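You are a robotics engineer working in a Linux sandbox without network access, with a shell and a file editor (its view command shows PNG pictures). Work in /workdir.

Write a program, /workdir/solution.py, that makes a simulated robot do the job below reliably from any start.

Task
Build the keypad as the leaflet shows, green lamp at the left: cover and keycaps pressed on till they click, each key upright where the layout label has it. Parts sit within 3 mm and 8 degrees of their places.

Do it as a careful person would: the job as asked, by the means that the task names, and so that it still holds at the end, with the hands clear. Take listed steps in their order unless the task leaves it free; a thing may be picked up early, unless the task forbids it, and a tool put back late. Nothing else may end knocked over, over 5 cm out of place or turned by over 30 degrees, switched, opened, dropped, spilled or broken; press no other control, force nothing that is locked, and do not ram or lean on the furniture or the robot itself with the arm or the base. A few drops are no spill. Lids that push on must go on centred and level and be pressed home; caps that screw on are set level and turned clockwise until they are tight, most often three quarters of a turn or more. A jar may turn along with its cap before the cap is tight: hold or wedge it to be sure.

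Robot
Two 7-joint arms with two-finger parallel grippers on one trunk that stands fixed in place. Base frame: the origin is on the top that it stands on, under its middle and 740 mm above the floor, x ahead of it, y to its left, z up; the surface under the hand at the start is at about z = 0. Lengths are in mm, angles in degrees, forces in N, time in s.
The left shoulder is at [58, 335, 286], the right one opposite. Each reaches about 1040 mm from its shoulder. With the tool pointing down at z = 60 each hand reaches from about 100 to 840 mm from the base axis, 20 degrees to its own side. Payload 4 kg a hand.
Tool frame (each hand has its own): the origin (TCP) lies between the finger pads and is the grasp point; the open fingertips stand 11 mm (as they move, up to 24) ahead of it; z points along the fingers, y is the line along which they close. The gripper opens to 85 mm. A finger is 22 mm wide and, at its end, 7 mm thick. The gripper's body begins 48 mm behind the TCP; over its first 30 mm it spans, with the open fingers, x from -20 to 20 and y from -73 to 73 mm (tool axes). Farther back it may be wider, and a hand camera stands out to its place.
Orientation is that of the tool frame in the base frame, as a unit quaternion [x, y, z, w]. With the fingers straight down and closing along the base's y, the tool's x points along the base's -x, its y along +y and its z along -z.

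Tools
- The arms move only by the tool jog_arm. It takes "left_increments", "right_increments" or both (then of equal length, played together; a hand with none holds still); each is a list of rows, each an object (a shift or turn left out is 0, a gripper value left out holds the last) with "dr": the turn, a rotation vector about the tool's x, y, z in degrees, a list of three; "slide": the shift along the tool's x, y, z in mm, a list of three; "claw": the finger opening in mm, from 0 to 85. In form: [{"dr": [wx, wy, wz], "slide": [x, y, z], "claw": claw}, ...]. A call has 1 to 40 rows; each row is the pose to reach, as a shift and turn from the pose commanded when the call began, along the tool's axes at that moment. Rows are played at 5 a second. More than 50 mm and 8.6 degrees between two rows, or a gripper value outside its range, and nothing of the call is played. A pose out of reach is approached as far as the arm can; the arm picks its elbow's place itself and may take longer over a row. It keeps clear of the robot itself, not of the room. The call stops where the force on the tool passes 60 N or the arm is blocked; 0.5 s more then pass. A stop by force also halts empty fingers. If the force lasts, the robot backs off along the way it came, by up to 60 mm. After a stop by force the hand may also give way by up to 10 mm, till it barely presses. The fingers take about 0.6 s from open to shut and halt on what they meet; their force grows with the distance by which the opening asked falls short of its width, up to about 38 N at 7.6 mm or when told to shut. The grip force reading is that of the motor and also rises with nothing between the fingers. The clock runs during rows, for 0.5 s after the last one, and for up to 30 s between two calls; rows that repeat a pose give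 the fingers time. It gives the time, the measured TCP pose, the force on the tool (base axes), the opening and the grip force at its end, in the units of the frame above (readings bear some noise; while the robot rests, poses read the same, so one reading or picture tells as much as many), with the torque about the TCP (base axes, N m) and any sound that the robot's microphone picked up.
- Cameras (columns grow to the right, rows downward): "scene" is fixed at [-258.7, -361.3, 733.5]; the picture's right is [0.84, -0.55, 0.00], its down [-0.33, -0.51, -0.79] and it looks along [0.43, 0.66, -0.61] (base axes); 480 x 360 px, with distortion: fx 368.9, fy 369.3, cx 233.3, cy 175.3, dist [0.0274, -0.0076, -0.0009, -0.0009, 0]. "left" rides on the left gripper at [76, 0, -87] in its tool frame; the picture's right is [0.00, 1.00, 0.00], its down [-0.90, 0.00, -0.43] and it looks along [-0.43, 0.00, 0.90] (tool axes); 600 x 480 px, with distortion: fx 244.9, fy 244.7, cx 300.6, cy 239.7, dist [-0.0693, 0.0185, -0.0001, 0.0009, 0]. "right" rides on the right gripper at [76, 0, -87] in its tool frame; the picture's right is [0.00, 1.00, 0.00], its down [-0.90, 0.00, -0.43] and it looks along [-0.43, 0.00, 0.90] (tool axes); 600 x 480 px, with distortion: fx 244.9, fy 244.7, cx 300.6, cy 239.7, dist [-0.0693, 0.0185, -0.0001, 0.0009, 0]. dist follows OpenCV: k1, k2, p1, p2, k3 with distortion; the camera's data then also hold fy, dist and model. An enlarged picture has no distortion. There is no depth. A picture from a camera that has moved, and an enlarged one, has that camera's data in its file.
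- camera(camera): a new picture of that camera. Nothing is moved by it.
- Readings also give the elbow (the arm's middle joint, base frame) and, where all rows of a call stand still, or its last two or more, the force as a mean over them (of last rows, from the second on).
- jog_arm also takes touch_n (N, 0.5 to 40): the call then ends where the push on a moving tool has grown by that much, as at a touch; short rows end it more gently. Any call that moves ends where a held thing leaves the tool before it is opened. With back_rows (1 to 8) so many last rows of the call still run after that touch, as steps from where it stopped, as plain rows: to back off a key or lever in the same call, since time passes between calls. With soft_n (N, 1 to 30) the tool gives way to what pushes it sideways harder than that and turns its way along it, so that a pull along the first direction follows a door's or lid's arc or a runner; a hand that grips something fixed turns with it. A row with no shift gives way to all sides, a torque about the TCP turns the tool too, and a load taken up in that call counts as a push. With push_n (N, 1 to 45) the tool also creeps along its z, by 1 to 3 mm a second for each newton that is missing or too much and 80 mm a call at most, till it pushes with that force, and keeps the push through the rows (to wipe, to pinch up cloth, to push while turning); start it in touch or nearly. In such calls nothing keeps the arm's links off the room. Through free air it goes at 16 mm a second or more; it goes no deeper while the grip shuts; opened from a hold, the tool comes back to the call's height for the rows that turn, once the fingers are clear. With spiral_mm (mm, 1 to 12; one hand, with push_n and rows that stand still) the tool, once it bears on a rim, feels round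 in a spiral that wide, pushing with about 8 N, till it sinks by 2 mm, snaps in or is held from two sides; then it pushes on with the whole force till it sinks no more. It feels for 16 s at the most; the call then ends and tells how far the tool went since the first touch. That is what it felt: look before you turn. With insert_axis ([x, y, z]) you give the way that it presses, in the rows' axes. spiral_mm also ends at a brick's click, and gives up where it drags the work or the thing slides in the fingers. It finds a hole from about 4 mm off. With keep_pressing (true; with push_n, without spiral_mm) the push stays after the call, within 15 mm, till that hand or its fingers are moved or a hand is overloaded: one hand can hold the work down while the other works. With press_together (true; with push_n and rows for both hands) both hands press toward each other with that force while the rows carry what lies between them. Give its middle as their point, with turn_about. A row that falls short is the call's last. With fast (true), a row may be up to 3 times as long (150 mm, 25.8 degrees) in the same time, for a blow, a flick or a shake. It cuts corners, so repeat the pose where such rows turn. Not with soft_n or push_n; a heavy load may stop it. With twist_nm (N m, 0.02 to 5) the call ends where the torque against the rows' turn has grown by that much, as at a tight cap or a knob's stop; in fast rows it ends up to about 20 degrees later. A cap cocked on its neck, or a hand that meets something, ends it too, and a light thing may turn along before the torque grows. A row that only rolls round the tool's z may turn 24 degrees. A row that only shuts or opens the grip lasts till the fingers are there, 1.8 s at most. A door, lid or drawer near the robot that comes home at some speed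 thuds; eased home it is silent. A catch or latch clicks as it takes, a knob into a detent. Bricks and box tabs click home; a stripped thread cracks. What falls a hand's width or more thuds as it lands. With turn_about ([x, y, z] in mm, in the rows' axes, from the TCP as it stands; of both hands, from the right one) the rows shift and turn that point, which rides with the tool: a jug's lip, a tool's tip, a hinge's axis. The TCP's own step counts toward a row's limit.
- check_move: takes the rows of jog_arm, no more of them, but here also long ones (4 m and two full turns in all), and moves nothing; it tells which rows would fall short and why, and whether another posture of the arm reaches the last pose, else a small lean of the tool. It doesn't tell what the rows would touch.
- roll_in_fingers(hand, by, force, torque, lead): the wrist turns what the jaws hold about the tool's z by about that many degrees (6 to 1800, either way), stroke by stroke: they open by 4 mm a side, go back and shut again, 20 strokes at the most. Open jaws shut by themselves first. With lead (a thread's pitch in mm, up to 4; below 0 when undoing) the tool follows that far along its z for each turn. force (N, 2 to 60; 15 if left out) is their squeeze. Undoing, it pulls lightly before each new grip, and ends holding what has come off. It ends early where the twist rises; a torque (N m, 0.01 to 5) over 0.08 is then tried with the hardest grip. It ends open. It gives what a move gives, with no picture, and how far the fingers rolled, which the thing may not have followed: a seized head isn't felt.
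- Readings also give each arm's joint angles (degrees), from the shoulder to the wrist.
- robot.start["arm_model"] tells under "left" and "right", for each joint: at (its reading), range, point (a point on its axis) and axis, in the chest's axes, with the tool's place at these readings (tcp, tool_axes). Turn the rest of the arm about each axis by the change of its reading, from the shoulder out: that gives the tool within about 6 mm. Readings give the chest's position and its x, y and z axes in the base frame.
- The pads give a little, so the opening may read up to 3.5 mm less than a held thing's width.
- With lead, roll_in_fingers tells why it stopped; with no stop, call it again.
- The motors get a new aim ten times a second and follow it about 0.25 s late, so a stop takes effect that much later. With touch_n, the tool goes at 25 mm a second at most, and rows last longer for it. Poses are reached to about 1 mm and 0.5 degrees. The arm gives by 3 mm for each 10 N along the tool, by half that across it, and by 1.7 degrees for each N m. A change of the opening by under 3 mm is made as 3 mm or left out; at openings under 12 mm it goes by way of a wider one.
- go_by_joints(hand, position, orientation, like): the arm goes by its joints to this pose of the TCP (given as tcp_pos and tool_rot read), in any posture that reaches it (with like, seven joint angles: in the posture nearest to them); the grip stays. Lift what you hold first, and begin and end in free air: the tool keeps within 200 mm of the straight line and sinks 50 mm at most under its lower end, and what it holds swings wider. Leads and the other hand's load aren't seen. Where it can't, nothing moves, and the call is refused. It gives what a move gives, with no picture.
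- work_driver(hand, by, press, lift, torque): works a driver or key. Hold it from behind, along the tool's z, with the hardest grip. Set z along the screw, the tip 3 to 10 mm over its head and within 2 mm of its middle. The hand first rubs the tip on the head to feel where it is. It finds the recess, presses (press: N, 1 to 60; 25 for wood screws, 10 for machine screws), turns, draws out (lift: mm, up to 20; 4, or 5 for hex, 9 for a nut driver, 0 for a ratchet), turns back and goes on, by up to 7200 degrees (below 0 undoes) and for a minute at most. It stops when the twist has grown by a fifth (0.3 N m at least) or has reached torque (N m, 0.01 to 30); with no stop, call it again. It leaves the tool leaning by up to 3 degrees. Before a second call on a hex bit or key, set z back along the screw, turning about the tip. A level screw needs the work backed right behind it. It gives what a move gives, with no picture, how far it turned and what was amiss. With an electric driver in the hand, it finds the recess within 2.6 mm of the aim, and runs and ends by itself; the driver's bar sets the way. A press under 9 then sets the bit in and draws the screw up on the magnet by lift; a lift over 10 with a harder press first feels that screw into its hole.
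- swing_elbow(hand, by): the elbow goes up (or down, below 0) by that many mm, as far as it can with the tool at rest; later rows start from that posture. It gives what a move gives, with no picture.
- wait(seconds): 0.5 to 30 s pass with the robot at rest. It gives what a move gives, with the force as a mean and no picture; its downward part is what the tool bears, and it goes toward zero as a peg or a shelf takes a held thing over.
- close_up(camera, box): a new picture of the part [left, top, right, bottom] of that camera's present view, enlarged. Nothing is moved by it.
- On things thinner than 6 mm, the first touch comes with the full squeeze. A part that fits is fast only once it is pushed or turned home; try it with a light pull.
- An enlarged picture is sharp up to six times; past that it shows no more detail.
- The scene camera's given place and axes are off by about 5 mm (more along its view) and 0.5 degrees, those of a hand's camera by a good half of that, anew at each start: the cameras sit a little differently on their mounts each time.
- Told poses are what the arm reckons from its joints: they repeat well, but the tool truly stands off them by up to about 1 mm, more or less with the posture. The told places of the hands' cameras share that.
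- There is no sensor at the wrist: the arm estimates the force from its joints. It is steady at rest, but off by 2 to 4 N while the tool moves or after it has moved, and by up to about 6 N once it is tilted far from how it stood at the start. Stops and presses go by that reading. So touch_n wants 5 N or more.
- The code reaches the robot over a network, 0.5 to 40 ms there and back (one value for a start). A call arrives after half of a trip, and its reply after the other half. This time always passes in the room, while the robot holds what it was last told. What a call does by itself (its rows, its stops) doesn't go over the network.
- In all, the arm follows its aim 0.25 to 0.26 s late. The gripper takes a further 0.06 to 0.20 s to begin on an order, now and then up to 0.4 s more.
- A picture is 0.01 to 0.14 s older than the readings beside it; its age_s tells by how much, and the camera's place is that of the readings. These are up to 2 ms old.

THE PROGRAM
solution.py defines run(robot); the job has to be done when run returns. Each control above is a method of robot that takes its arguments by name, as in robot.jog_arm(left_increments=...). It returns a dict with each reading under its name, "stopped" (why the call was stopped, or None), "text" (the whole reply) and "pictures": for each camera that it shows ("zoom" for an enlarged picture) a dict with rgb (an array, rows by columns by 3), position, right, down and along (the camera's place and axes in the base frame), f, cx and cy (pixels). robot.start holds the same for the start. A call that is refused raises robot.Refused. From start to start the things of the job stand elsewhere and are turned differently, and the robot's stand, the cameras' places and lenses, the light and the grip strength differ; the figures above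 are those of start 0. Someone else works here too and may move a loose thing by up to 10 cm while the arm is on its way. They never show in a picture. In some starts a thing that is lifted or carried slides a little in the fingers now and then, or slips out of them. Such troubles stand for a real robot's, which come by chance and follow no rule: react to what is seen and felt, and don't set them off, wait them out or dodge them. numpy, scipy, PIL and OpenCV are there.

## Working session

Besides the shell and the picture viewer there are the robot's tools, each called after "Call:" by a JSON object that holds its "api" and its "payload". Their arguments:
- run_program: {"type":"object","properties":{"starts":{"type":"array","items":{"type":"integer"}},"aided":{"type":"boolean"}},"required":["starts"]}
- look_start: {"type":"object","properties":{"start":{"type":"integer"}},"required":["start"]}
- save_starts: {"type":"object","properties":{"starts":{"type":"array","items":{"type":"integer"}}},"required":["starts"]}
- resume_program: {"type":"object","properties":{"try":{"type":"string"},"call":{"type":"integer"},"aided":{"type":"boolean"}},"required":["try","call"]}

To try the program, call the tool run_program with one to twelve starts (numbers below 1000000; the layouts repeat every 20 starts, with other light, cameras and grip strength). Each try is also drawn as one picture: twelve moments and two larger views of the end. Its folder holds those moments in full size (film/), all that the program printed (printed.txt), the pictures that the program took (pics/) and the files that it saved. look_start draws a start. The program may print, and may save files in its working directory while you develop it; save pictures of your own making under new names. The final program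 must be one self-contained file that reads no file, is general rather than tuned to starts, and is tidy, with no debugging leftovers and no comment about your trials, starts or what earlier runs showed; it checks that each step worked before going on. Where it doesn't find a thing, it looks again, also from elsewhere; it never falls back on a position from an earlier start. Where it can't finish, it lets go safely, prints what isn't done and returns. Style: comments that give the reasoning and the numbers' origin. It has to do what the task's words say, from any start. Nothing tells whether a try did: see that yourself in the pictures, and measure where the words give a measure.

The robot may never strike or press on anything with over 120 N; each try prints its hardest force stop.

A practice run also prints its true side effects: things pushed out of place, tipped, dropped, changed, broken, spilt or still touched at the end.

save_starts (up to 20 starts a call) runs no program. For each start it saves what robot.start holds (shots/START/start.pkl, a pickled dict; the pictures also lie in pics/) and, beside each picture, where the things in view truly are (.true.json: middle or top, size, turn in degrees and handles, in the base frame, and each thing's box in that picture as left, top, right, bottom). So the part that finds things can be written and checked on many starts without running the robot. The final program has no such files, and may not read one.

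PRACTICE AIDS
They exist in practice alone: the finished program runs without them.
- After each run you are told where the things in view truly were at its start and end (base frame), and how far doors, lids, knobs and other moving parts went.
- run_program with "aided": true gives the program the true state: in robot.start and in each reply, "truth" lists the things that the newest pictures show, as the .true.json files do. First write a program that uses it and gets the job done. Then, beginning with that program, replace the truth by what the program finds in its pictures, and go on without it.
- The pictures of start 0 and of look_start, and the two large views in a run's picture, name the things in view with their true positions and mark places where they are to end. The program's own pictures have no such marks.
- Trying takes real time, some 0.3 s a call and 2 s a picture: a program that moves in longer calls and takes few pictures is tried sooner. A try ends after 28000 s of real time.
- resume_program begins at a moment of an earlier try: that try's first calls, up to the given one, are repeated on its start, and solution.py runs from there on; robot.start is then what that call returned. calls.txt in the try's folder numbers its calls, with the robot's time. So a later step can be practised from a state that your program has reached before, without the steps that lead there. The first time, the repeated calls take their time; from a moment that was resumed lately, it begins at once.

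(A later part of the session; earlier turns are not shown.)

```bash
cd /workdir; cat src/30_hand.py; cat dev/build.sh; cat dev/off.py; cat tmp/i1.py
```

```text
# -------------------------------------------------------------------- moving
#
# An "aim" is x, y, z of the TCP, the hand's yaw and its pitch. At yaw 0 the
# camera is on the robot's side of the hand; a pitch below 0 leans the wrist
# toward the camera's side. The yaw is not wrapped, as the wrist has its stops.

UPPER_ARM, FOREARM, WRIST_TO_TCP = 421.0, 314.5, 309.5      # from the arm model
POSTS = np.array([[60, 330, 55], [60, -330, 55], [10, 0, 60]])  # x, y, radius: columns, mast
# Balls (x, y, z, radius in the tool's frame) round fingers, knuckles, camera and wrist.
HAND_BALLS = np.array([[0, 25, 0, 20], [0, -25, 0, 20], [0, 42, -62, 30], [0, -42, -62, 30],
                       [76, 0, -100, 32], [0, 0, -160, 50], [0, 0, -300, 65]], float)
CAMERA_MOUNT = frame(76, 0, -87, pitch=-25.5) @ frame(yaw=90)   # from the robot's description
LEAFLET_TOP = 275.0
FREE_HEIGHT = 90.0      # TCP height at which open fingers clear the keypad by 15 mm


def tool_axes(yaw, pitch):
    """The tool's rotation matrices for arrays of yaw and pitch."""
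    cy, sy, cp, sp = (f(np.radians(angle)) for angle in (yaw, pitch) for f in (np.cos, np.sin))
    return np.stack([np.stack([-cp * cy, -sy, -sp * cy], axis=-1),
                     np.stack([-cp * sy, cy, -sp * sy], axis=-1),
                     np.stack([sp, 0 * sp, -cp], axis=-1)], axis=-2)


def tool_at(aim):
    tool = frame(*aim[:3])
    tool[:3, :3] = tool_axes(aim[3], aim[4])
    return tool


def aim_for(tool, near_yaw):
    """The aim for a tool pose; of the yaws that mean the same, the one nearest to near_yaw."""
    yaw = np.degrees(np.arctan2(-tool[0, 1], tool[1, 1]))
    return np.r_[tool[:3, 3], near_yaw + wrap(yaw - near_yaw),
                 np.degrees(np.arctan2(tool[2, 0], -tool[2, 2]))]


def raised(aim, by):
    return aim + (0, 0, by, 0, 0)


def corner_angle(first, second, opposite):
    """The angle between two sides of a triangle, in radians."""
    return np.arccos(np.clip((first ** 2 + second ** 2 - opposite ** 2) / (2 * first * second), -1, 1))


class Link:
    """The robot with its newest readings and all that it has heard."""

    def __init__(self, robot):
        self.robot, self.readings, self.sounds = robot, robot.start, []

    def call(self, control, **arguments):
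        try:
            reply = getattr(self.robot, control)(**arguments)
        except self.robot.Refused as refusal:
            raise Setback(f"{control} was refused: {refusal}") from None
        if "left_tcp_pos" in reply:
            self.readings = reply
        self.sounds += str(reply.get("heard") or "").replace(",", " ").split()
        return reply

    @property
    def snaps(self):
        return self.sounds.count("snap")

    @property
    def latched(self):
        """How many parts were heard to snap home, and not to pop out again."""
        return self.snaps - self.sounds.count("pop")


class Hand:
    def __init__(self, link, side):
        self.link, self.side = link, side
        self.sign = 1 if side == "left" else -1
        self.shoulder = np.array([60.0, 330.0 * self.sign, 286.0])
        self.lens = Lens(link.call("camera", camera=side)["pictures"][side])
        self.mount_error, self.gain = np.eye(4), np.ones(3)
        self.jig = None         # as this arm finds it: each stands up to 1 mm off its readings
        self.leaflet = 380.0    # x from which on tall things may stand
        self.load = np.zeros((0, 4))    # balls round what it holds
        self.random = np.random.default_rng(0)

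    def reading(self, name):
        return self.link.readings[f"{self.side}_{name}"]

    @property
    def tool(self):
        tool = frame(*self.reading("tcp_pos"))
        tool[:3, :3] = Rotation.from_quat(self.reading("tool_rot")).as_matrix()
        return tool

    @property
    def heading(self):
        """The direction from the shoulder to the hand."""
        x, y, _ = self.reading("tcp_pos") - self.shoulder
        return float(np.degrees(np.arctan2(y, x)))

    @property
    def aim(self):
        # The last joint is at 0 when the camera points away from the shoulder.
        return aim_for(self.tool, self.heading - 180 - self.sign * self.reading("joint angles")[6])

    # --- planning

    def aim_for(self, tool, thing=np.eye(4)):
        """The aim for a tool pose, with the yaw that is within the wrist's stops.

        An aim has no roll; leaving that out does not move `thing`, a pose in the tool's frame.
        """
        x, y, _ = tool[:3, 3] - WRIST_TO_TCP * tool[:3, 2] - self.shoulder
        aim = aim_for(tool, np.degrees(np.arctan2(y, x)) - 180)
        aim[:3] += (tool @ thing - tool_at(aim) @ thing)[:3, 3]
        return aim

    def margins(self, aims, load=None):
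        """For each aim, the room (about in mm) that is left to each of the arm's limits."""
        axes = tool_axes(aims[..., 3], aims[..., 4])
        across, fingers = axes[..., 1], axes[..., 2]
        wrist = aims[..., :3] - WRIST_TO_TCP * fingers - self.shoulder
        span, flat = np.linalg.norm(wrist, axis=-1), np.linalg.norm(wrist[..., :2], axis=-1)

        # The wrist's joints with the elbow up: the bend stops at 117, the twist at 175 degrees.
        heading, rise = np.arctan2(wrist[..., 1], wrist[..., 0]), np.arctan2(wrist[..., 2], flat)
        slope = rise - corner_angle(span, FOREARM, UPPER_ARM)
        forearm = np.stack([np.cos(slope) * np.cos(heading), np.cos(slope) * np.sin(heading),
                            np.sin(slope)], axis=-1)
        bend = np.degrees(np.arccos(np.clip((forearm * fingers).sum(axis=-1), -1, 1)))
        hinge = np.cross(forearm, fingers)
        twist = np.degrees(np.arctan2((np.cross(across, hinge) * fingers).sum(axis=-1),
                                      (hinge * across).sum(axis=-1)))
        upright = aims[..., 3] - np.degrees(heading)
        twist = np.maximum(abs(upright + 180), abs(upright + wrap(twist - upright) + 180))

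        # Near the upright, the upper arm's two turning joints line up and may swap their parts.
        lean = 90 - np.degrees(rise + corner_angle(span, UPPER_ARM, FOREARM))

        # The arm must pass the mast, and hand and load the posts and the leaflet,
        # which leans back by 1 in 2.
        mast = POSTS[2, :2] - self.shoulder[:2]
        share = np.clip(wrist[..., :2] @ mast / flat ** 2, 0, 1)[..., None]
        to_mast = np.linalg.norm(share * wrist[..., :2] - mast, axis=-1)
        balls = np.vstack([HAND_BALLS, self.load if load is None else load])
        x, y, z = np.moveaxis(aims[..., :3, None] + axes @ balls[:, :3].T, -2, 0)
        to_posts = [(np.hypot(x - px, y - py) - radius - balls[:, 3]).min(axis=-1)
                    for px, py, radius in POSTS]
        to_leaflet = np.maximum(0.89 * (self.leaflet + 0.5 * z - x), z - LEAFLET_TOP) - balls[:, 3]
        # The wrist reaches 235 to 730 mm from the shoulder.
        return np.stack([span - 255, 712 - span, 3 * (110 - bend), 2 * (160 - twist), 5 * (lean - 10),
                         to_mast - 90, *to_posts, to_leaflet.min(axis=-1)], axis=-1)

    def effort(self, start, aims):
        """About the number of rows that it takes to get there."""
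        way = aims - start
        return np.hypot(np.linalg.norm(way[..., :3], axis=-1) / 45,
                        np.linalg.norm(way[..., 3:], axis=-1) / 8)

    def route(self, start, goal, load=None):
        """The straight way if it is free, else a short one with two bends, or None.

        The bends are bred: the best ways of each round are varied for the next, ever
        less. A loaded hand keeps its pitch, so that the load stays level. Where an
        end is already close to a limit, the way may come just as close to it.
        """
        load = self.load if load is None else load
        floor = np.minimum(self.margins(np.array([start, goal]), load).min(axis=0) - 2, 0)

        def room(ways):
            """At 18 points of each leg."""
            samples = np.linspace(ways[:, :-1], ways[:, 1:], 18, axis=2)
            return (self.margins(samples, load) - floor).min(axis=-1).reshape(len(ways), -1)

        best = np.linspace(start, goal, 4)[None]
        if room(best).min() >= 0:
            return best[0, [0, -1]]
        for share in 0.8 ** np.arange(9):
            ways = best[self.random.integers(len(best), size=300)]
            ways[:, 1:-1] += (self.random.normal(size=(300, 2, 5)) * share
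                              * (130, 130, 50, 50, 0 if len(load) else 12))
            ways[..., 2] = np.maximum(ways[..., 2], min(start[2], goal[2]))
            ways[..., 4] = np.clip(ways[..., 4], -40, 40)
            ways = np.vstack([best, ways])
            rooms = room(ways)
            least = np.minimum(rooms.min(axis=1), 0)
            # The arm cuts corners by up to 25 mm, so that much room is worth a detour.
            cost = (self.effort(ways[:, :-1], ways[:, 1:]).sum(axis=1) + 100 * (least < 0) - least
                    + np.maximum(25 - rooms, 0).mean(axis=1))
            best = ways[np.argsort(cost)[:20]]
        return best[0] if room(best)[0].min() >= 0 else None

    def way_to(self, goal, height=FREE_HEIGHT):
        """The route() from above where the hand is to above the goal, at this height at least."""
        start, end = self.aim, goal.copy()
        start[2], end[2] = max(start[2], height), max(end[2], height)
        return self.route(start, end)

    def vantage(self, points, distance, unlike=(), lean=10):
        """An aim from which the camera sees all these points past the fingers, or None.

        It looks from another side than the aims in `unlike`, and if it can at the
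        pitch `lean`: at 10 degrees it looks straight down.
        """
        yaw, pitch, far, right, up = (a.ravel() for a in np.meshgrid(
            np.arange(-480.0, 120, 15), [10.0, -3, 22, -16, -28], distance * np.array([1, 1.2, 1.5]),
            [0, -0.3, 0.3], [0, -0.15, 0.2]))
        axes = tool_axes(yaw, pitch)
        # The part of the picture that is free of the fingers lies 0.29 focal lengths above
        # its middle. The points go there, or a little aside if the arm has no room for that.
        sight = unit(np.c_[right, -0.29 - up, np.ones(len(up))]) @ CAMERA_MOUNT[:3, :3].T
        eye = points.mean(axis=0) - far[:, None] * np.einsum("nij,nj->ni", axes, sight)
        aims = np.c_[eye - axes @ CAMERA_MOUNT[:3, 3], yaw, pitch]
        x, y, z = np.moveaxis((points - eye[:, None]) @ axes @ CAMERA_MOUNT[:3, :3], -1, 0)
        seen = ((abs(x) < 1.1 * z) & (y > -0.92 * z) & (y < 0.12 * z)).all(axis=1)
        room = self.margins(aims).min(axis=-1)
        cost = (self.effort(self.aim, aims) + 0.8 * abs(pitch - lean) + 60 * far / distance
                + 80 * np.hypot(right, up) + 0.3 * np.clip(40 - room, 0, None))
        for other in unlike:
            alike = np.exp(-(wrap(yaw - other[3]) / 70) ** 2 - ((pitch - other[4]) / 40) ** 2)
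            cost += np.where(alike > 0.92, np.inf, 90 * alike)
        cost[~seen | (room < 0) | (aims[:, 2] < FREE_HEIGHT)] = np.inf
        return next((aims[index] for index in np.argsort(cost)[:100:10]
                     if np.isfinite(cost[index]) and self.way_to(aims[index]) is not None), None)

    # --- acting

    def jog(self, rows, **guard):
        """Plays the rows; False if they ended at the touch that was asked for."""
        reply = self.link.call("jog_arm", **{f"{self.side}_increments": rows}, **guard)
        if reply["stopped"] and not (guard and "changed by" in reply["stopped"]):
            raise Setback(reply["stopped"])
        return not reply["stopped"]

    def path(self, aims, step):
        """A row's aim for every `step` mm or 8 degrees on straight lines through these aims."""
        path = [self.aim]
        for aim in aims:
            way = aim - path[-1]
            count = max(np.linalg.norm(way[:3]) / step, np.linalg.norm(way[3:]) / 8)
            path += list(np.linspace(path[-1], aim, int(count) + 2)[1:])
        return path[1:]

    def follow(self, path, claw=None, **guard):
        """Plays a path and comes to rest; False at a touch.

        Rows count from the pose last commanded. Taking the measured pose for
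        that makes every call correct what the last one missed.
        """
        rows, tool = [], self.tool
        for aim in [*path, path[-1]]:
            shift = between(tool, tool_at(aim))
            turn = Rotation.from_matrix(shift[:3, :3]).as_rotvec(degrees=True)
            rows.append({"slide": shift[:3, 3].tolist(), "dr": turn.tolist(),
                         **({} if claw is None else {"claw": claw})})
        if not self.jog(rows, **guard):
            return False
        if abs(self.aim - path[-1]).max() > 6:
            raise Setback(f"the {self.side} arm fell short of its aim")
        return True

    def go(self, *aims, claw=None, step=15.0, **guard):
        """A short move through these aims; False at a touch."""
        return self.follow(self.path(aims, step), claw, **guard)

    def settle(self, aim):
        """Goes to a nearby aim, and corrects for the joints' friction, which leaves up to 1 mm."""
        for _ in range(4):
            self.go(aim)
            if (abs(self.aim - aim) <= (0.35, 0.35, 0.6, 0.15, 0.3)).all():
                return

    def shift(self, *corners, step, **guard):
        """On straight lines through these offsets from the pose commanded; False at a touch."""
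        way = [np.zeros(3)]
        for corner in corners:
            count = int(np.linalg.norm(corner - way[-1]) / step) + 1
            way += list(np.linspace(way[-1], corner, count + 1)[1:])
        slides = np.array(way[1:] + way[-1:]) @ self.tool[:3, :3]
        return self.jog([{"slide": slide.tolist()} for slide in slides], **guard)

    def lift(self, by, step=15.0, **guard):
        return self.shift((0, 0, by), step=step, **guard)

    def feel_down(self, depth, step=0.7):
        """Down by this much, or till it touches; True if it did.

        The arm follows 0.25 s late, so at 0.7 mm a row it pushes 3 N further than it felt.
        """
        return not self.lift(-depth, step, touch_n=6)

    def feel_round(self):
        """Feels in a spiral for the place where what is held sinks in, pushing with 8 N."""
        reply = self.link.call("jog_arm", **{f"{self.side}_increments": [{}] * 2},
                               push_n=8, spiral_mm=5, insert_axis=(-self.tool[2, :3]).tolist())
        if "left the tool" in (reply["stopped"] or ""):
            raise Setback(reply["stopped"])

    def claw(self, opening):
        """Opens or shuts the fingers; twice if a sheet that gives way is taken for lost."""
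        rows = [{"claw": opening}] * 2
        if self.link.call("jog_arm", **{f"{self.side}_increments": rows})["stopped"]:
            self.jog(rows)

    def unwind(self):
        """Turns the arm by its joints if shoulder or wrist are bent over backward.

        They reach the same poses like that, but soon run into their stops.
        """
        joints = self.reading("joint angles")
        if abs(joints[0] + self.sign * self.heading) > 90 or joints[5] < -30:
            # On such a way the tool may sink by 50 mm, and it has to clear the leaflet.
            height = LEAFLET_TOP + 105
            self.lift(max(height - self.aim[2], 1), step=30)
            place = self.shoulder + 430 * frame(yaw=self.heading)[:3, 0]
            tool = tool_at([*place[:2], height, self.heading - 180, 0])
            self.link.call("go_by_joints", hand=self.side, position=tool[:3, 3].tolist(),
                           orientation=Rotation.from_matrix(tool[:3, :3]).as_quat().tolist(),
                           like=[-self.sign * self.heading, 25, 0, 85, 0, 70, 0])

    def raise_elbow(self):
        """The elbow drifts sideways on long ways; the arm's reach is reckoned with it on top."""
        tool = self.tool
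        axis = unit(tool[:3, 3] - WRIST_TO_TCP * tool[:3, 2] - self.shoulder)
        elbow, top = (unit(np.cross(axis, way)) for way in (self.reading("elbow") - self.shoulder, (0, 0, 1)))
        if elbow @ top < np.cos(np.radians(12)):
            self.link.call("swing_elbow", hand=self.side, by=300)

    def travel(self, goal, height=FREE_HEIGHT, claw=None):
        """Up to this height if below it, over to the goal, and down to it."""
        if not len(self.load):
            self.unwind()
        way = self.way_to(goal, height)
        if way is None:
            raise Setback(f"there is no free way for the {self.side} arm")
        path = self.path([*way, goal], 45)
        for leg in np.array_split(path, len(path) // 14 + 1):
            if self.aim[2] > height - 3:
                self.raise_elbow()
            self.follow(leg, claw)
        self.raise_elbow()

    def park(self):
        """Beside its shoulder, above all on the table and out of the other arm's way."""
        self.travel(np.array([200.0, 730.0 * self.sign, 300.0, -180.0, 0.0]), 200, claw=85)

    def picture(self, points=None):
        """A picture, enlarged round these points if there are any."""
        tool, opening = self.tool, self.reading("width")
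        if points is None:
            picture = self.link.call("camera", camera=self.side)["pictures"][self.side]
        else:
            uv = self.lens.pixels(moved(np.linalg.inv(tool @ CAMERA_MOUNT @ self.mount_error), points))
            uv = np.clip(uv, 0, self.lens.size)
            # Up to six times, with 12 px to spare and in the picture's own shape.
            size = self.lens.size * np.clip(((np.ptp(uv, axis=0) + 24) / self.lens.size).max(), 1 / 6, 1)
            corner = np.clip((uv.min(axis=0) + uv.max(axis=0) - size) / 2, 0, self.lens.size - size)
            box = [int(edge) for edge in (*corner, *(corner + size))]
            picture = self.link.call("close_up", camera=self.side, box=box)["pictures"]["zoom"]
        return View(picture, self.mount_error, self.gain, tool, opening)


#!/bin/bash
# build.sh [final | extra files]
cd /workdir
if [ "$1" = final ]; then cat src/*.py > solution.py; else cat src/*.py dev/suffix.py "$@" > solution.py; fi
python3 -m py_compile solution.py && wc -l solution.py; rm -rf __pycache__
"""offline helpers"""
import sys,pickle,time,numpy as np,cv2,glob,types
np.set_printoptions(suppress=True,precision=2,linewidth=220)
S=types.ModuleType('S'); sys.modules['S']=S
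exec(compile(''.join(open(f).read() for f in sorted(glob.glob('/workdir/src/*.py'))),'/workdir/tmp/all.py','exec'),S.__dict__)
open('/workdir/tmp/all.py','w').write(''.join(open(f).read() for f in sorted(glob.glob('/workdir/src/*.py'))))
from S import *
def tool_of(r,h):
    T=np.eye(4); T[:3,:3]=Rotation.from_quat(r[h+'_tool_rot']).as_matrix(); T[:3,3]=r[h+'_tcp_pos']; return T
MOUNT=np.eye(4); MOUNT[:3,:3]=np.c_[[0,1.,0],[-.9026,0,-.4305],[-.4305,0,.9026]]; MOUNT[:3,3]=[76,0,-87]
def load(f,err=np.eye(4),h='left'):
    d=pickle.load(open('/workdir/runs/'+f+'.pkl','rb')); pic=d[0]
    w=d[2][h+'_width'] if len(d)>2 and isinstance(d[2],dict) else 85
    v=View(pic,err,np.ones(3),camera_pose(pic)@np.linalg.inv(MOUNT),w); v.truth=d[1]; v.w=w
    return v
def draw(v,items,k=1):
    im=cv2.resize(np.clip(v.rgb,0,255).astype(np.uint8),None,fx=k,fy=k,interpolation=cv2.INTER_CUBIC)
    for pose,pts in items:
        if pose is None: continue
        P=moved(pose,pts[:,:3]); sh=v.shows(P)
        for p,s in zip(v.pixels(P),sh):
            if np.abs(p).max()<5000: cv2.circle(im,(int((p[0]+.5)*k),int((p[1]+.5)*k)),1,(255,0,255) if s else (255,255,0),-1)
    return im
def sheet(ims,cols,out='/workdir/tmp/v.png'):
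    h=max(i.shape[0] for i in ims); w=max(i.shape[1] for i in ims)
    W=np.zeros((h*((len(ims)+cols-1)//cols),w*cols,3),np.uint8)
    for n,i in enumerate(ims): W[n//cols*h:n//cols*h+i.shape[0],n%cols*w:n%cols*w+i.shape[1]]=i
    cv2.imwrite(out,W[:,:,::-1])

def calls(run):
    run=sorted(glob.glob('/workdir/runs/%s*'%run))[0]
    st,cs=pickle.load(open(run+'/calls.pkl','rb'))
    return st,cs
def cal_of(run):
    run=sorted(glob.glob('/workdir/runs/%s*'%run))[0]
    import re
    out=[]
    for l in open(run+'/log.txt'):
        if l.startswith('  calibrate'):
            a=[[float(x) for x in g.split()] for g in re.findall(r'\[([^\]]*)\]',l)]
            out.append((frame(*a[0]),frame(*a[1])@np.linalg.inv(NEST)))
    return out
def view_of(cs,n,err=np.eye(4),gain=np.ones(3)):
    name,kw,r=cs[n-1]; h=kw['camera']
    pic=dict(list(r['pictures'].values())[0]); pic['rgb']=cv2.imdecode(pic['rgb'],1)
    m=n-1
    while 'left_tcp_pos' not in cs[m][2]: m-=1
    v=View(pic,err,gain,tool_of(cs[m][2],h),cs[m][2][h+'_width']); v.truth=r.get('truth'); return v
def pic_view(run,name,err=np.eye(4),w=70.4):
    import json
    run=sorted(glob.glob('/workdir/runs/%s*'%run))[0]
    pic=json.load(open(run+'/pics/'+name+'.json')); pic['rgb']=cv2.imread(run+'/pics/'+name+'.png')[:,:,::-1]
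    return View(pic,err,np.ones(3),camera_pose(pic)@np.linalg.inv(MOUNT),w)
def why(view,part,guess,spread,reach,width=1.0):
    placing=lambda x,_: guess@frame(*x[:6])@np.diag([1,width+x[6],1,1])
    outline,rim=part.outline,0.
    if part in SHEETS:
        outline=np.vstack([outline]+[hole(x,y,part.top,HOLE_RADIUS) for x,y,_ in HOLES]); rim=3.2*width
    x,points,on=fit([view],[(outline,part.top,rim)],placing,[*spread,0.1*(width<1)],reach)
    sides=[on[points[:,3+a]*s>.99] for a in (0,1) for s in (1,-1)]
    p=placing(x,view)
    print(x,[(len(s),int(s.sum())) for s in sides],face_colour(view,part,p),'like %.2f'%likeness(face_colour(view,part,p),part.colour),'marks %.2f'%mark_contrast(view,part,p))
    im=np.clip(view.rgb,0,255).astype(np.uint8).copy()
    for q,o in zip(view.pixels(moved(p,points[:,:3])),on): cv2.circle(im,(int(q[0]+.5),int(q[1]+.5)),1,(0,255,0) if o else (255,0,0),-1)
    return im
import sys,re; sys.path.insert(0,'/workdir/dev')
from off import *
r=sys.argv[1]
st,cs=calls(r); cal=cal_of(r)
sheet([np.clip(view_of(cs,int(n)).rgb,0,255).astype(np.uint8) for n in sys.argv[2:]],3 if len(sys.argv)>6 else 2)
```

```bash
cd /workdir; sed -n 1,330p src/40_job.py
```

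```text
# ------------------------------------------------------------------ gripping

@dataclass(frozen=True)
class Hold:
    """How a part is taken by its sides."""
    wide: float     # opening to come down over it
    shut: float     # opening asked for
    held: float     # opening that then reads
    loose: float    # opening to let go
    corner: float   # height of the fingertips' lowest corner over its underside
    looks: tuple    # heights of its underside for the looks before it is set down
    low: float      # the same when it is let go


HOLDS = {
    # Rigid parts get the full 38 N, with the fingertips just clear of the table.
    PLATE: Hold(63, 45, 56, 64, 2.0, (31, 21), 10.5),
    COVER: Hold(63, 45, 56, 64, 2.5, (40, 30), 19.5),
    # 3 mm under its width gives 18 N, which doesn't buckle it. The rack leaves room
    # under the sheets; over the plate the fingertips stop just short of its rim.
    CIRCUIT: Hold(64, 46, 49, 58, -4.0, (40, 29.5), 24.7),
    # The rubber only bears its weight when squeezed to half its width. Its holes are
    # then too narrow for the pins, so it is let go just above them and spreads as it falls.
    DOMES: Hold(64, 24, 25, 62, -4.5, (40, 28.7), 28.7),
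    # Held high, and opened by little, the fingers stay clear of the neighbours 9 mm away.
    KEY: Hold(32, 0, 17, 22, 6.5, (41,), 32.0),
}


def tool_on(turn, pitch, along, corner, opening):
    """The tool's pose on a thing, with the fingertips `along` mm from its middle toward the camera.

    The fingertips are 22 mm wide; when pitched, one corner leads.
    """
    axes, tip = tool_axes(turn, pitch), tip_ahead(opening)
    sin, cos = np.sin(np.radians(pitch)), np.cos(np.radians(pitch))
    x, y, _ = -along * frame(yaw=turn)[:3, 0] - axes @ (-11 * sin, 0, tip)
    return tool_at([x, y, corner + tip * cos + 11 * abs(sin), turn, pitch])


def grips_on(part):
    """The ways to take a part, each with a cost (as rows of travel) for being less sure."""
    hold = HOLDS[part]
    if part is KEY:
        # The more the hand leans toward its camera, the flatter that sees the legend.
        pitches = {10: 0, -12: 0, 20: 5, -22: 10, 30: 14, -32: 25}
        return [(cost, tool_on(turn, pitch, 0, hold.corner, hold.held))
                for turn in (0, 90, 180, 270) for pitch, cost in pitches.items()]
    # 42 mm from the middle is between the rack's bars, and from there the camera
    # sees both ends of the part if the hand leans back by about 20 degrees.
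    pitches = {-20: 0, -12: 6, -28: 12, -4: 14, 8: 22, 18: 28, -34: 30}
    return [(cost, tool_on(turn, pitch, 42, hold.corner, hold.held))
            for turn in (0, 180) for pitch, cost in pitches.items()]


def fingertip_on(turn, pitch):
    """The pose of the shut fingers with their tip on a point: its leading corner, if they lean."""
    sin, cos = np.sin(np.radians(pitch)), np.cos(np.radians(pitch))
    return tool_on(turn, pitch, np.sign(pitch) * 11 * (1 - abs(sin)) * cos, 0, 0)


def balls_round(part, grip):
    """Balls in the tool's frame that enclose a part held by this grip."""
    reach = part.half[0] - part.half[1] / 2
    centres = grid(np.linspace(-reach, reach, 7), [0], part.top / 2)[0]
    return np.c_[moved(np.linalg.inv(grip), centres), np.full(7, 1.25 * part.half[1])]


# ------------------------------------------------------------------- the job

TRIES = 10


class Builder:
    def __init__(self, robot):
        self.link = Link(robot)
        self.hands = [Hand(self.link, side) for side in ("left", "right")]
        self.hand = self.hands[0]   # the one at work; the other is parked
        self.jig = None             # roughly; each hand has its own finer pose for it
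        self.keypad = NEST          # the keypad's middle on the jig
        self.legends = None
        self.overviews = []         # wide pictures, the newest first
        self.places = {}            # where each long part was last seen or put
        self.keys = {}              # the same for each slot's key
        self.looked_in_vain = []    # slots and poses at which their key was not seen from close by
        self.tray = None
        self.taken = None           # the part in the hand, and the aim and the snaps at its pick-up
        self.failed = []            # the grips that have been used in the present step
        self.snaps = 0              # how many there were before that step

    # --- looking

    def take(self, hand):
        """Makes this the hand at work."""
        if hand is not self.hand:
            self.hand.park()
            self.hand = hand
        if hand.jig is None and self.jig is not None:
            self.calibrate()

    def look(self, points, distance, unlike=(), zoom=True):
        """A picture of these points from above, by the hand at work if it can; else None."""
        for hand in sorted(self.hands, key=lambda hand: hand is not self.hand):
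            aim = hand.vantage(points, distance, unlike)
            if aim is not None:
                self.take(hand)
                hand.travel(aim, claw=85)
                return hand.picture(points if zoom else None)
        return None

    def overview(self, x, y):
        view = self.look(grid([x - 110, x + 110], [y - 250, y + 250]).reshape(-1, 3), 400, zoom=False)
        if view is not None:
            self.overviews.insert(0, view)
        return view

    def find_jig(self):
        """Looks along the table, at the distance where the arms work best."""
        for x, y in itertools.product((280, 430, 150), (330, -30, 680, -380)):
            view = self.overview(x, y)
            for pose in search(view, JIG, 0, (x, y), 400) if view else ():
                self.jig = pose
                for hand in self.hands:     # the leaflet's foot is 155 mm or more behind the nest
                    hand.leaflet = (pose @ NEST)[0, 3] + 155
                return
        raise Stuck("the jig was not found")

    def calibrate(self):
        """Calibrates the camera of the hand at work on the jig, and reads the label."""
        hand, aims = self.hand, []

        def view_of(points, distance, lean):
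            aim = hand.vantage(points.reshape(-1, 3), distance, aims, lean)
            if aim is None:
                return None
            aims.append(aim)
            hand.travel(aim, claw=85)
            return hand.picture(points.reshape(-1, 3))

        for _ in range(4):
            whole = view_of(moved(self.jig, JIG.box(12)), 230, 10)
            # With the keypad in its nest, search() can no longer tell the jig's way round.
            sighting = whole and next(search(whole, JIG, 0, self.jig[:3, 3], 30),
                                      refine(whole, JIG, self.jig))
            if sighting is not None:
                break
        else:
            raise Setback(f"the {hand.side} camera gets no good view of the jig")
        jig = frame(*sighting[:2, 3], 0, numbers(sighting)[3])
        # Close views of its two ends, some leaning, tell the camera's turn from the jig's.
        views = [view_of(moved(jig, grid([70 * end, 155 * end], [-85, 85], JIG.top)), 130, lean)
                 for end, lean in ((-1, 10), (-1, -16), (1, -16), (1, 10))]
        views = [whole, *filter(None, views + [view_of(moved(jig, JIG.box(12)), 230, 10)])]
        hand.mount_error, jig = calibrate(views, sighting)

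        # The blank head of the label shows what this camera makes of white.
        blank = moved(jig, grid(np.linspace(-20, 100, 25), [-14, -17], JIG.top))
        for view in views:
            view.pose = view.told @ hand.mount_error
        white = np.median(np.vstack([view.colours(blank)[view.shows(blank)] for view in views]), axis=0)
        hand.gain = hand.gain * PAPER / white
        if self.legends is None:
            aims.clear()
            self.legends = Legends(view_of(moved(jig, LABEL[:, :3]), 150, 10) or whole, jig)
        hand.jig = self.jig = jig

    def leads(self, part):
        """Poses at which a long part may lie: the last known, then those in old and new overviews."""
        if part in self.places:
            yield self.places[part]
        middle = self.places.get(part, self.jig)[:2, 3]
        spots = [middle] + sorted(
            (np.array([x, self.jig[1, 3] + y]) for x in (100, 340) for y in (-250, 0, 250, 480)),
            key=lambda spot: np.linalg.norm(spot - middle))
        old = [] if part in self.places else list(self.overviews)
        for view in itertools.chain(old, (self.overview(*spot) for spot in spots)):
            for level in self.levels(part) if view else ():
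                for pose in search(view, part, level, self.jig[:3, 3] + (0, 100, 0), 520):
                    x, y, *_ = numbers(between(self.jig, pose))
                    # The label looks like the plate, the robot's foot like the cover, and
                    # another kit lies beyond the tray.
                    is_label = part is PLATE and abs(x) < 20 and abs(y + 41) < 12
                    if x < 380 and pose[0, 3] > -70 and not is_label:
                        yield pose

    def levels(self, part):
        """Heights to try: as laid out; once handled, also on the table, the jig and the rack."""
        if part not in self.places:
            return [part.store]
        return sorted((0, 14, 26), key=lambda level: abs(level - self.places[part][2, 3]))

    def find(self, part):
        """A long part's pose, and the picture from close above that shows it."""
        for lead in self.leads(part):
            view = self.look(moved(lead, part.box(22)), 170)
            if view is None:
                continue
            for pose in itertools.chain([confirm(view, part, lead)],
                                        search(view, part, lead[2, 3], lead[:3, 3], 110)):
                if pose is not None and view.shows(moved(pose, part.outline[:, :3])).mean() > 0.9:
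                    self.places[part] = pose
                    return pose, view
        raise Stuck(f"the {part.name} was not found")

    # --- handling

    def plan(self, part, grips, *poses):
        """Of these grips the best one with which a hand can bring a part through these poses."""
        choices = []
        for hand, (cost, grip) in itertools.product(self.hands, grips):
            aims = np.array([hand.aim_for(pose @ grip) for pose in poses])
            room = min(hand.margins(raised(aims, up)).min() for up in (0, 40))
            if room > -10:      # at a pinch: every margin has 15 mm or more to spare
                cost += (0.3 * hand.effort(np.vstack([hand.aim, aims[:-1]]), aims).sum()
                         + 0.5 * max(30 - room, 0) + 60 * (room < 0) + 40 * (hand is not self.hand)
                         + 20 * sum(np.allclose(grip, other) for other in self.failed))
                choices.append((cost, hand, grip, aims))
        for _, hand, grip, aims in sorted(choices, key=lambda choice: choice[0]):
            aims[:, 2] = FREE_HEIGHT
            if hand.route(aims[0], aims[-1], balls_round(part, grip)) is not None:
                return hand, grip
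        raise Setback(f"no hand can reach the {part.name} and its place")

    def seize(self, part, grip, pose):
        """Comes down over a part from just above, grips it and lifts it.

        Gives the grip as it came about.
        """
        hand, hold = self.hand, HOLDS[part]
        aim = hand.aim_for(pose @ grip)
        if not hand.go(raised(aim, 16), aim, step=3, touch_n=9):
            if hand.aim[2] > aim[2] + 2:
                raise Setback(f"the fingers met something over the {part.name}")
            hand.lift(1.0)
        self.taken, hand.load = (part, hand.aim, self.link.snaps), balls_round(part, grip)
        hand.claw(hold.shut)
        # Closing, the fingers draw the part to their middle and square to them.
        slip = between(hand.tool @ np.linalg.inv(grip), pose)[:3, 3]
        slip -= grip[:3, 1] * (slip @ grip[:3, 1])
        hand.lift(12, step=4)
        self.check_grip(part)
        return between(frame(*slip), grip)

    def check_grip(self, part):
        # The dome sheet's squeeze is under 7 N; the others hold the fingers apart.
        gap = self.hand.reading("width") - HOLDS[part].held
        if abs(gap) > 2.5 or self.hand.reading("grasp_force") < 2.5:
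            raise Setback(f"the {part.name} is not in the fingers")

    def let_go(self, part):
        self.hand.claw(HOLDS[part].loose)
        self.taken, self.hand.load = None, np.zeros((0, 4))

    def recover(self):
        """Empties the hand safely: what it still holds goes back to where it was taken.

        A part that has snapped home meanwhile stays, as it would take the keypad along.
        """
        hand = self.hand
        if self.taken:
            part, aim, snaps = self.taken
            if self.link.snaps == snaps:
                with contextlib.suppress(Setback):
                    self.check_grip(part)
                    hand.travel(raised(aim, 12))
                    hand.feel_down(12)
            self.let_go(part)
        hand.lift(max(FREE_HEIGHT - hand.aim[2], 1))

    def persist(self, what, step):
        """Repeats a step till it finds its work done."""
        self.failed, self.snaps = [], self.link.snaps
        for _ in range(TRIES):
            try:
                if step():
                    return
            except Setback as setback:
                print(f"{what}: {setback}; trying again")
                self.recover()
        raise Stuck(f"{what} did not work in {TRIES} tries")

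    def fingertip_over(self, top, turns=(0, 90, 180, 270), pitches=(0, -10, 10, -20, 20, -30, 30)):
        """Brings the shut fingertips over a pose on the jig; gives the aim at which they touch it.

        They stand as flat on it as the arm's reach allows.
        """
        grips = [(abs(pitch), fingertip_on(turn, pitch)) for turn in turns for pitch in pitches]
        hand, grip = self.plan(KEY, grips, self.jig @ top)
        self.take(hand)
        self.failed.append(grip)
        aim = hand.aim_for(hand.jig @ top @ grip)
        # Where the hand is already, 12 mm clear the tops of the keys.
        near = np.linalg.norm((aim - hand.aim)[:2]) < 20
        hand.travel(raised(aim, 12), aim[2] + 12 if near else FREE_HEIGHT, claw=0)
        return aim

    def press(self, aim, due, drag):
        """Presses down from this aim till `due` parts in all have snapped home; True if they stay.

        The arm gives 1 mm for 3 N, so the depth past the touch sets the force: 7 mm
        for about 20 N, then more, up to the 45 N that a push fit may need. On the
        way, at about 6 N, the fingertips draw the thing aside by `drag`.
        """
        hand, depth = self.hand, 7
        hand.go(raised(aim, 2), step=6)
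        hand.shift((0, 0, -4.5), (*drag, -4.5), (*drag, -4.5), (*drag, -2 - depth), step=1.5)
        while self.link.latched < due and hand.reading("force")[2] < 44 and depth < 20:
            hand.lift(-3, step=1.5)
            depth += 3
        hand.lift(depth + 12, step=3)
        return self.link.latched >= due

    def press_home(self, top, due):
        """press() on a pose on the keypad, in several ways if need be.

        If the cover's skirt bears on the dome sheet's edge, it pops up again. Drawing
        it 2 or 3 mm to each side in turn lets the skirt drop round the sheet. That can
        also happen under a key, which is why the clicks are counted from the start.
        """
        aim = self.fingertip_over(self.keypad @ top)
        sides = [self.jig[:2, axis] * sign for axis in (1, 0) for sign in (1, -1)]
        drags = [(0, 0)] + [far * side for far in (2, 3) for side in sides]
        return any(self.press(aim, due, drag) for drag in drags)

    # --- the four layers

    def offset(self, part):
        """Looks at a long part: its pose, and frame()'s numbers for how it lies off its place."""
        pose, view = self.find(part)
        seat = sight_jig(view, self.hand.jig) @ self.keypad @ frame(z=part.seat)
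```

```bash
cd /workdir; sed -n 330,620p src/40_job.py; cat dev/suffix.py
```

```text
        seat = sight_jig(view, self.hand.jig) @ self.keypad @ frame(z=part.seat)
        return pose, numbers(between(seat, pose))

    def lay(self, part):
        """One look at a long part: True if it is in its place, else it is brought there."""
        pose, off = self.offset(part)
        # Hung up on a pin or a guide, a part is 3 mm high on average, or tilted.
        if (abs(off) < (2.2, 2.2, 2.0, 1.5, 0.8, 3.5)).all():
            # The cover's skirt has to go round the dome sheet, which has 1 mm of play on the
            # pins. Set down on its edge, the cover snaps home but pops up again.
            share = {PLATE: 1, DOMES: 0.65}.get(part, 0)
            self.keypad = self.keypad @ frame(share * off[0], share * off[1], 0, share * off[3])
            return True
        if part in SHEETS and (abs(off[:4]) < (12, 12, 10, 5)).all():
            self.coax(part, off)
        else:
            self.carry(part, pose)
        return False

    def carry(self, part, pose):
        """Takes a long part where it was seen and lays it in its place."""
        hand, grip = self.plan(part, grips_on(part), pose, self.jig @ self.keypad @ frame(z=part.seat))
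        self.take(hand)
        self.failed.append(grip)
        hand.travel(raised(hand.aim_for(pose @ grip), 24), claw=HOLDS[part].wide)
        pose = measure(hand.picture(moved(pose, part.box(15))), part, pose, (4, 4, 2, 2, 1, 1), 5)
        if pose is None:
            raise Setback(f"the {part.name} is no longer where it was")
        self.set_down(part, self.seize(part, grip, pose))

    def set_down(self, part, grip):
        """Carries a long part to its place, and lowers it from look to look."""
        hand, hold = self.hand, HOLDS[part]
        width = hold.held / 49 if part is DOMES else 1.0
        jig = hand.jig
        hand.travel(hand.aim_for(jig @ self.keypad @ frame(z=hold.looks[0]) @ grip))
        for height in hold.looks:
            place = self.keypad @ frame(z=height)
            for _ in range(3):
                was = hand.aim_for(jig @ place @ grip, np.linalg.inv(grip))
                if abs(was - hand.aim).max() > 2:
                    hand.go(was)
                self.check_grip(part)
                view = hand.picture(moved(jig @ place, part.box(30)))
                pose = measure(view, part, view.tool @ np.linalg.inv(grip), (4, 2, 3, 2, 3, 2),
                               8 if part in SHEETS else 6, width)
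                if pose is None:
                    raise Setback(f"the {part.name} is not seen in the fingers")
                view.blinds.append((pose, *part.box(2)[[0, -1]]))
                jig, grip = sight_jig(view, jig), between(pose, view.tool)
                aim = hand.aim_for(jig @ place @ grip, np.linalg.inv(grip))
                if abs(aim - was).max() < 2:
                    break
        hand.settle(aim)
        if hold.low < height:
            hand.feel_down(height - hold.low + hand.aim[2] - aim[2])
        self.let_go(part)
        self.places[part] = jig @ self.keypad @ frame(z=part.seat)
        hand.lift(15, step=5)

    def coax(self, sheet, off):
        """Slides a sheet that hangs on its pins toward its place with a fingertip, till it falls in.

        Lying on the plate it is too thin to be picked up again. If it is turned, the
        finger goes on the end that is further off. It stands between four domes, and
        has to push them with its broad side: the narrow one slips through.
        """
        x = 0 if abs(off[3]) < 0.4 else 3 * KEY_PITCH * np.sign(off[1] * off[3])
        top = moved(self.keypad @ frame(z=sheet.seat) @ frame(*off), (x, 0, sheet.top))
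        way = (moved(self.keypad, (x, 0, 0)) - top) * (1, 1, 0)
        aim = self.fingertip_over(frame(*top), (0, 180) if abs(way[1]) > abs(way[0]) else (90, 270), [0])
        hand = self.hand
        hand.settle(raised(aim, 6))
        # The smooth sheet is dragged with about 4 N on it. The rubber is only pushed
        # sideways: pressed down while it is tilted, it may wedge itself in the other.
        hand.lift(-7.5 if sheet is CIRCUIT else -5.5, step=1)
        # 2.5 mm more for the finger's play between the domes and for the arm's give.
        way = hand.jig[:3, :3] @ (way + 2.5 * unit(way))
        hand.shift(way, step=np.linalg.norm(way) / 11)
        hand.lift(20, step=5)

    def close_cover(self):
        """Lays the cover and presses its middle till it clicks and stays; failing that, lays it anew."""
        if not self.lay(COVER):
            return False
        if self.press_home(frame(z=COVER.seat + COVER.top + 1), 1):
            return True
        self.carry(COVER, self.find(COVER)[0])
        return False

    def follow_cover(self):
        """Finds the stems again: being pressed on shifts the cover by up to 2 mm."""
        _, off = self.offset(COVER)
        if (abs(off[:4]) > 4).any():
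            raise Setback("the cover is not seen in its place")
        self.keypad = self.keypad @ frame(*off[:2], 0, off[3])
        return True

    # --- the keys

    def find_tray(self):
        """The middle of the largest patch of the tray's blue beside the jig."""
        points = moved(self.jig, grid(np.arange(-480, 480, 6.0), np.arange(-300, 300, 6.0), KEY.store))
        x, y, _ = self.jig[:3, 3]
        for side in (-300, 300):
            self.overview(x, y + side)
            blue = np.max([likeness(view.colours(points), TRAY_BLUE) * view.shows(points)
                           for view in self.overviews], axis=0)
            # In a square of its size, the tray gives a share of 0.15 or more, blue print 0.01.
            share = cv2.GaussianBlur(cv2.blur(blue, (41, 41)), (0, 0), 3)
            if share.max() > 0.05:
                break
        return points[np.unravel_index(share.argmax(), share.shape)]

    def floor_round(self, spot):
        """A grid of points at the height at which a loose key would stand on each."""
        ticks = np.arange(-170, 170, 0.7)
        floor = grid(spot[0] + ticks, spot[1] + ticks, KEY.store)
        for pose, part, level in ((self.jig, JIG, JIG.top), (self.jig @ self.keypad, COVER, KEY.seat + 1)):
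            floor[(abs(moved(np.linalg.inv(pose), floor)[..., :2]) < part.half).all(axis=-1), 2] = level
        return floor

    def find_key(self, slot):
        """Looks for a slot's key, from two sides because of gloss, and notes all keys that it sees."""
        if self.tray is None:
            self.tray = self.find_tray()
        last = self.keys.pop(slot)[:3, 3] if slot in self.keys else self.tray
        spots = [last, self.tray, self.jig[:3, 3]] + [
            last + 190 * frame(yaw=turn)[:3, 0] for turn in range(0, 360, 60)]
        for spot in spots:
            aims = []
            for _ in range(2):
                view = self.look(grid([-115, 115], [-115, 115], 19).reshape(-1, 3) + (*spot[:2], 0), 250, aims)
                if view is None:
                    break
                aims.append(self.hand.aim)
                self.note_keys(view, spot)
                if slot in self.keys:
                    return
        raise Stuck("a keycap was not found standing upright")

    def note_keys(self, view, spot):
        """Notes the keys that a view shows round a spot; the label's own print doesn't count."""
        found = [(agreement, doubt, poses)
                 for agreement, doubt, poses in self.legends.scan(view, self.floor_round(spot))
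                 if (abs(between(self.jig, poses[0])[:2, 3] - (0, -41)) > (126, 45)).any()]
        if not found:
            return
        scores = np.array([agreement - doubt for agreement, doubt, _ in found])
        # From afar, other print can pass for a key: each close look in vain counts against a spot.
        for slot, pose in self.looked_in_vain:
            scores[:, slot] -= [0.05 * (np.linalg.norm((poses[slot] - pose)[:2, 3]) < 10)
                                for _, _, poses in found]
        for index, slot in zip(*linear_sum_assignment(scores, maximize=True)):
            if scores[index, slot] > max(0.7, scores[index].max() - 0.02):
                self.keys[slot] = found[index][2][slot]

    def read_key(self, view, slot, guess, radius, swing, known=True):
        """The pose of a slot's key near a guess, or None.

        A legend agrees by 0.7 or more even under gloss, other things by 0.5 at the
        most. Gloss can hide colour and bar, so they don't count for a `known` key.
        """
        agreement, doubt, poses = self.legends.match(view, guess, radius, swing)
        scores = agreement - (0 if known else doubt)
        return poses[slot] if scores[slot] > max(0.58, scores.max() - 0.03) else None

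    def bring_key(self, slot):
        """Takes a slot's key and leaves it resting on its stem."""
        hold, place = HOLDS[KEY], self.keypad @ stem_of(slot)
        hand, grip = self.plan(KEY, grips_on(KEY), self.keys[slot], self.jig @ place)
        self.take(hand)
        self.failed.append(grip)
        hand.travel(raised(hand.aim_for(self.keys[slot] @ grip), 20),
                    claw=hold.loose if self.on_stem(slot) else hold.wide)
        view = hand.picture(moved(self.keys[slot], KEY.box(14)))
        pose = self.read_key(view, slot, self.keys[slot], 8, 18, known=False)
        if pose is None:
            self.looked_in_vain.append((slot, self.keys[slot]))
            self.find_key(slot)
            raise Setback("the keycap is not seen where it was")
        grip = self.seize(KEY, grip, pose)

        hover = hand.jig @ place @ frame(z=hold.looks[0] - KEY.seat)
        hand.travel(hand.aim_for(hover @ grip))
        self.check_grip(KEY)
        view = hand.picture(moved(hover, KEY.box(14)))
        expected = view.tool @ np.linalg.inv(grip)
        pose = self.read_key(view, slot, expected, 8, 12)
        if pose is not None:    # else gloss hides it; the fingers' opening tells that it is there
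            # A key that has slid down in the fingers seems to have come toward the camera.
            # It is really further along the line of sight, still between the fingers.
            sight = moved(pose, (0, 0, KEY.top)) - view.pose[:3, 3]
            shift = (expected - pose)[:2, 3]
            pose[:3, 3] += sight * max(shift @ sight[:2], 0) / (sight[:2] @ sight[:2])
            grip = between(pose, view.tool)
        low = raised(hand.aim_for(hover @ grip), hold.low - hold.looks[0])
        hand.settle(raised(low, 7))
        # The socket takes the stem from 2 mm off. Further off, the key bears on
        # the stem's top 4 mm too early, and has to feel its way on.
        if hand.feel_down(hand.aim[2] - low[2]) and hand.aim[2] > low[2] + 1.5:
            hand.feel_round()
            if hand.aim[2] > low[2] + 3 and self.link.snaps == self.snaps:
                raise Setback("the keycap does not go onto its stem")
        self.let_go(KEY)
        self.keys[slot] = hand.jig @ place @ frame(z=1)
        hand.lift(18, step=6)

    def on_stem(self, slot):
        """Whether a slot's key was last seen or put on its stem."""
        off = numbers(between(self.jig @ self.keypad @ stem_of(slot), self.keys[slot]))
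        return (abs(off[:4]) < (5, 5, 5, 12)).all()

    def missing(self, slots, view=None):
        """Those slots whose key is not seen upright on its stem, in this view nor in three more."""
        aims = []
        while True:
            if view:
                keypad = self.hand.jig @ self.keypad @ frame(z=0.5)
                slots = [slot for slot in slots
                         if self.read_key(view, slot, keypad @ stem_of(slot), 4, 12) is None]
            if not slots or len(aims) == 3:
                return slots
            view = self.look(moved(self.jig @ self.keypad @ frame(z=KEY.seat), COVER.box(10)), 150, aims)
            aims.append(self.hand.aim)

    def mount(self, slot):
        """Brings a slot's key if it is not on its stem yet, looks at it there and presses it home."""
        if slot not in self.keys:
            self.find_key(slot)
        view = None
        if not self.on_stem(slot):
            self.bring_key(slot)
            view = self.hand.picture(moved(self.keys[slot], KEY.box(14)))
        if self.missing([slot], view):
            self.find_key(slot)
            raise Setback("the keycap is not seen on its stem")
        # A key that may have clicked is not pulled at. If a click is still wanting then,
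        # the presses on the next keys go on trying for it.
        if (self.press_home(stem_of(slot) @ frame(z=KEY.top + 1), slot + 2)
                or self.link.snaps > self.snaps):
            return True
        self.bring_key(slot)
        return False

    def steps(self):
        """The leaflet's steps: a name and a function for persist() each."""
        yield "calibrating on the jig", lambda: self.calibrate() is None
        for part in (PLATE, CIRCUIT, DOMES):
            yield f"laying the {part.name}", lambda part=part: self.lay(part)
        yield "laying and pressing the cover", self.close_cover
        yield "checking the cover", self.follow_cover
        for slot, (row, column) in enumerate(SLOTS):
            yield f"key {column + 1} of the {('far', 'near')[row]} row", lambda slot=slot: self.mount(slot)

    def verdict(self):
        """A last look at all keys, and a count of the clicks."""
        wrong = [slot + 1 for slot in self.missing(range(len(SLOTS)))]
        if wrong:
            return f"Not done: keys {wrong}, in the leaflet's order, are not seen in their places."
        if self.link.latched <= len(SLOTS):
            return "Not done: the cover or a key was not heard to click and stay."
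        return "The keypad is built."


def run(robot):
    builder = Builder(robot)
    step = "finding the jig"
    try:
        builder.hands[1].park()
        builder.find_jig()
        for step, work in builder.steps():
            builder.persist(step, work)
        print(builder.verdict())
    except (Stuck, Setback) as reason:
        print(f"Stopped: {reason}. Not done: {step}, and all that follows it.")
    try:
        builder.recover()
        builder.hand.park()
    except Setback as reason:
        print(f"The hand is not parked: {reason}")


# ---- development only
import pickle as _pk, traceback as _tb, time as _time
np.set_printoptions(suppress=True, precision=2, linewidth=200)
_LOG = []
_T = {}
def log(*a):
    _LOG.append(' '.join(str(x) for x in a))
class _Rec:
    def __init__(s, robot):
        s._r = robot; s.start = robot.start; s.Refused = robot.Refused; s.calls = []
    def __getattr__(s, name):
        def f(**kw):
            r = getattr(s._r, name)(**kw)
            c = dict(r)
            if c.get('pictures'):
                c['pictures'] = {k: {**p, 'rgb': cv2.imencode('.png', p['rgb'])[1]} for k, p in c['pictures'].items()}
            s.calls.append((name, kw, c))
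            n = len(s.calls); _T['n'] = n
            if r.get('truth'): _T['truth'] = r['truth']
            if 'time' in r:
                h = 'right' if ('right_increments' in kw or kw.get('hand') == 'right') else 'left'
                extra = [l for l in r['text'].split('\n') if not l.startswith(('left_', 'right_', 'chest', 'time', 'left joints', 'right joints'))]
                rows = kw.get(h + '_increments', [])
                T = np.eye(4); T[:3, :3] = Rotation.from_quat(r[h + '_tool_rot']).as_matrix(); T[:3, 3] = r[h + '_tcp_pos']
                log(f'   #{n} t={r["time"]:.1f} {h[0]} {name if name != "jog_arm" else len(rows)}', aim_for(T, -180), 'F', r[h + '_force'], 'w', r[h + '_width'], r[h + '_grasp_force'],
                    'j', [round(j) for j in r[h + '_joint angles']], ' | '.join(e[:110] if 'changed by' in e else e[:400] for e in extra))
            else:
                log(f'   #{n} {name}', kw.get('box', ''))
            return r
        return f
def _truth(name, near=None):
    out = [t for t in _T.get('truth', []) if name in t['name']]
    if near is not None: out = sorted(out, key=lambda t: np.linalg.norm(np.array(t['centre'][:2]) - near[:2]))[:1]
    return [(t['centre'], t['yaw'], t['tilt'], t['foot_top_z']) for t in out]
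_measure = measure
def measure(view, part, guess, spread, reach, width=1.0):
    p = _measure(view, part, guess, spread, reach, width)
    if reach != 8 or p is not None:
        log('  measure', part.name, reach, None if p is None else numbers(p), '' if p is None else ('vs guess', numbers(between(guess, p))), _truth(part.name.split()[0]) if part is not JIG else '')
    return p
_sight = sight_jig
def sight_jig(view, jig):
    p = _sight(view, jig); log('  sight_jig', numbers(between(jig, p))[:4]); return p
_cal = calibrate
def calibrate(views, s):
    e, j = _cal(views, s); log('  calibrate', numbers(e), numbers(j @ NEST)); return e, j
_read = Builder.read_key
def _rk(self, view, slot, guess, radius, swing, known=True):
    sc, db, ps = self.legends.match(view, guess, radius, swing)
    if not known: sc = sc - db
    log('  read', slot, '%.2f other %.2f' % (sc[slot], np.delete(sc, slot).max()), numbers(ps[slot]), 'vs guess', numbers(between(guess, ps[slot]))[[0, 1, 3]], _truth('keycap', guess[:3, 3]))
    return _read(self, view, slot, guess, radius, swing, known)
Builder.read_key = _rk
_note = Builder.note_keys
def _nk(self, *a):
    _note(self, *a); log('  keys', {int(k): numbers(v)[:4].round().astype(int).tolist() for k, v in sorted(self.keys.items())}, 'gain', self.hand.gain)
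Builder.note_keys = _nk
_persist = Builder.persist
def _ps(self, what, step):
    log('==', what); _persist(self, what, step)
Builder.persist = _ps
_print = print
def print(*a):
    log('!!', *a); _print('#%s' % _T.get('n'), *a)
_run = run
def run(robot):
    rec = _Rec(robot); t0 = _time.time()
    try:
        (globals().get('probe') or _run)(rec)
    except Exception:
        print(_tb.format_exc())
    finally:
        _print('calls', len(rec.calls), 'real s', round(_time.time() - t0))
        open('log.txt', 'w').write('\n'.join(_LOG) + '\n')
        if True:
            _pk.dump((robot.start, rec.calls), open('calls.pkl', 'wb'))
```

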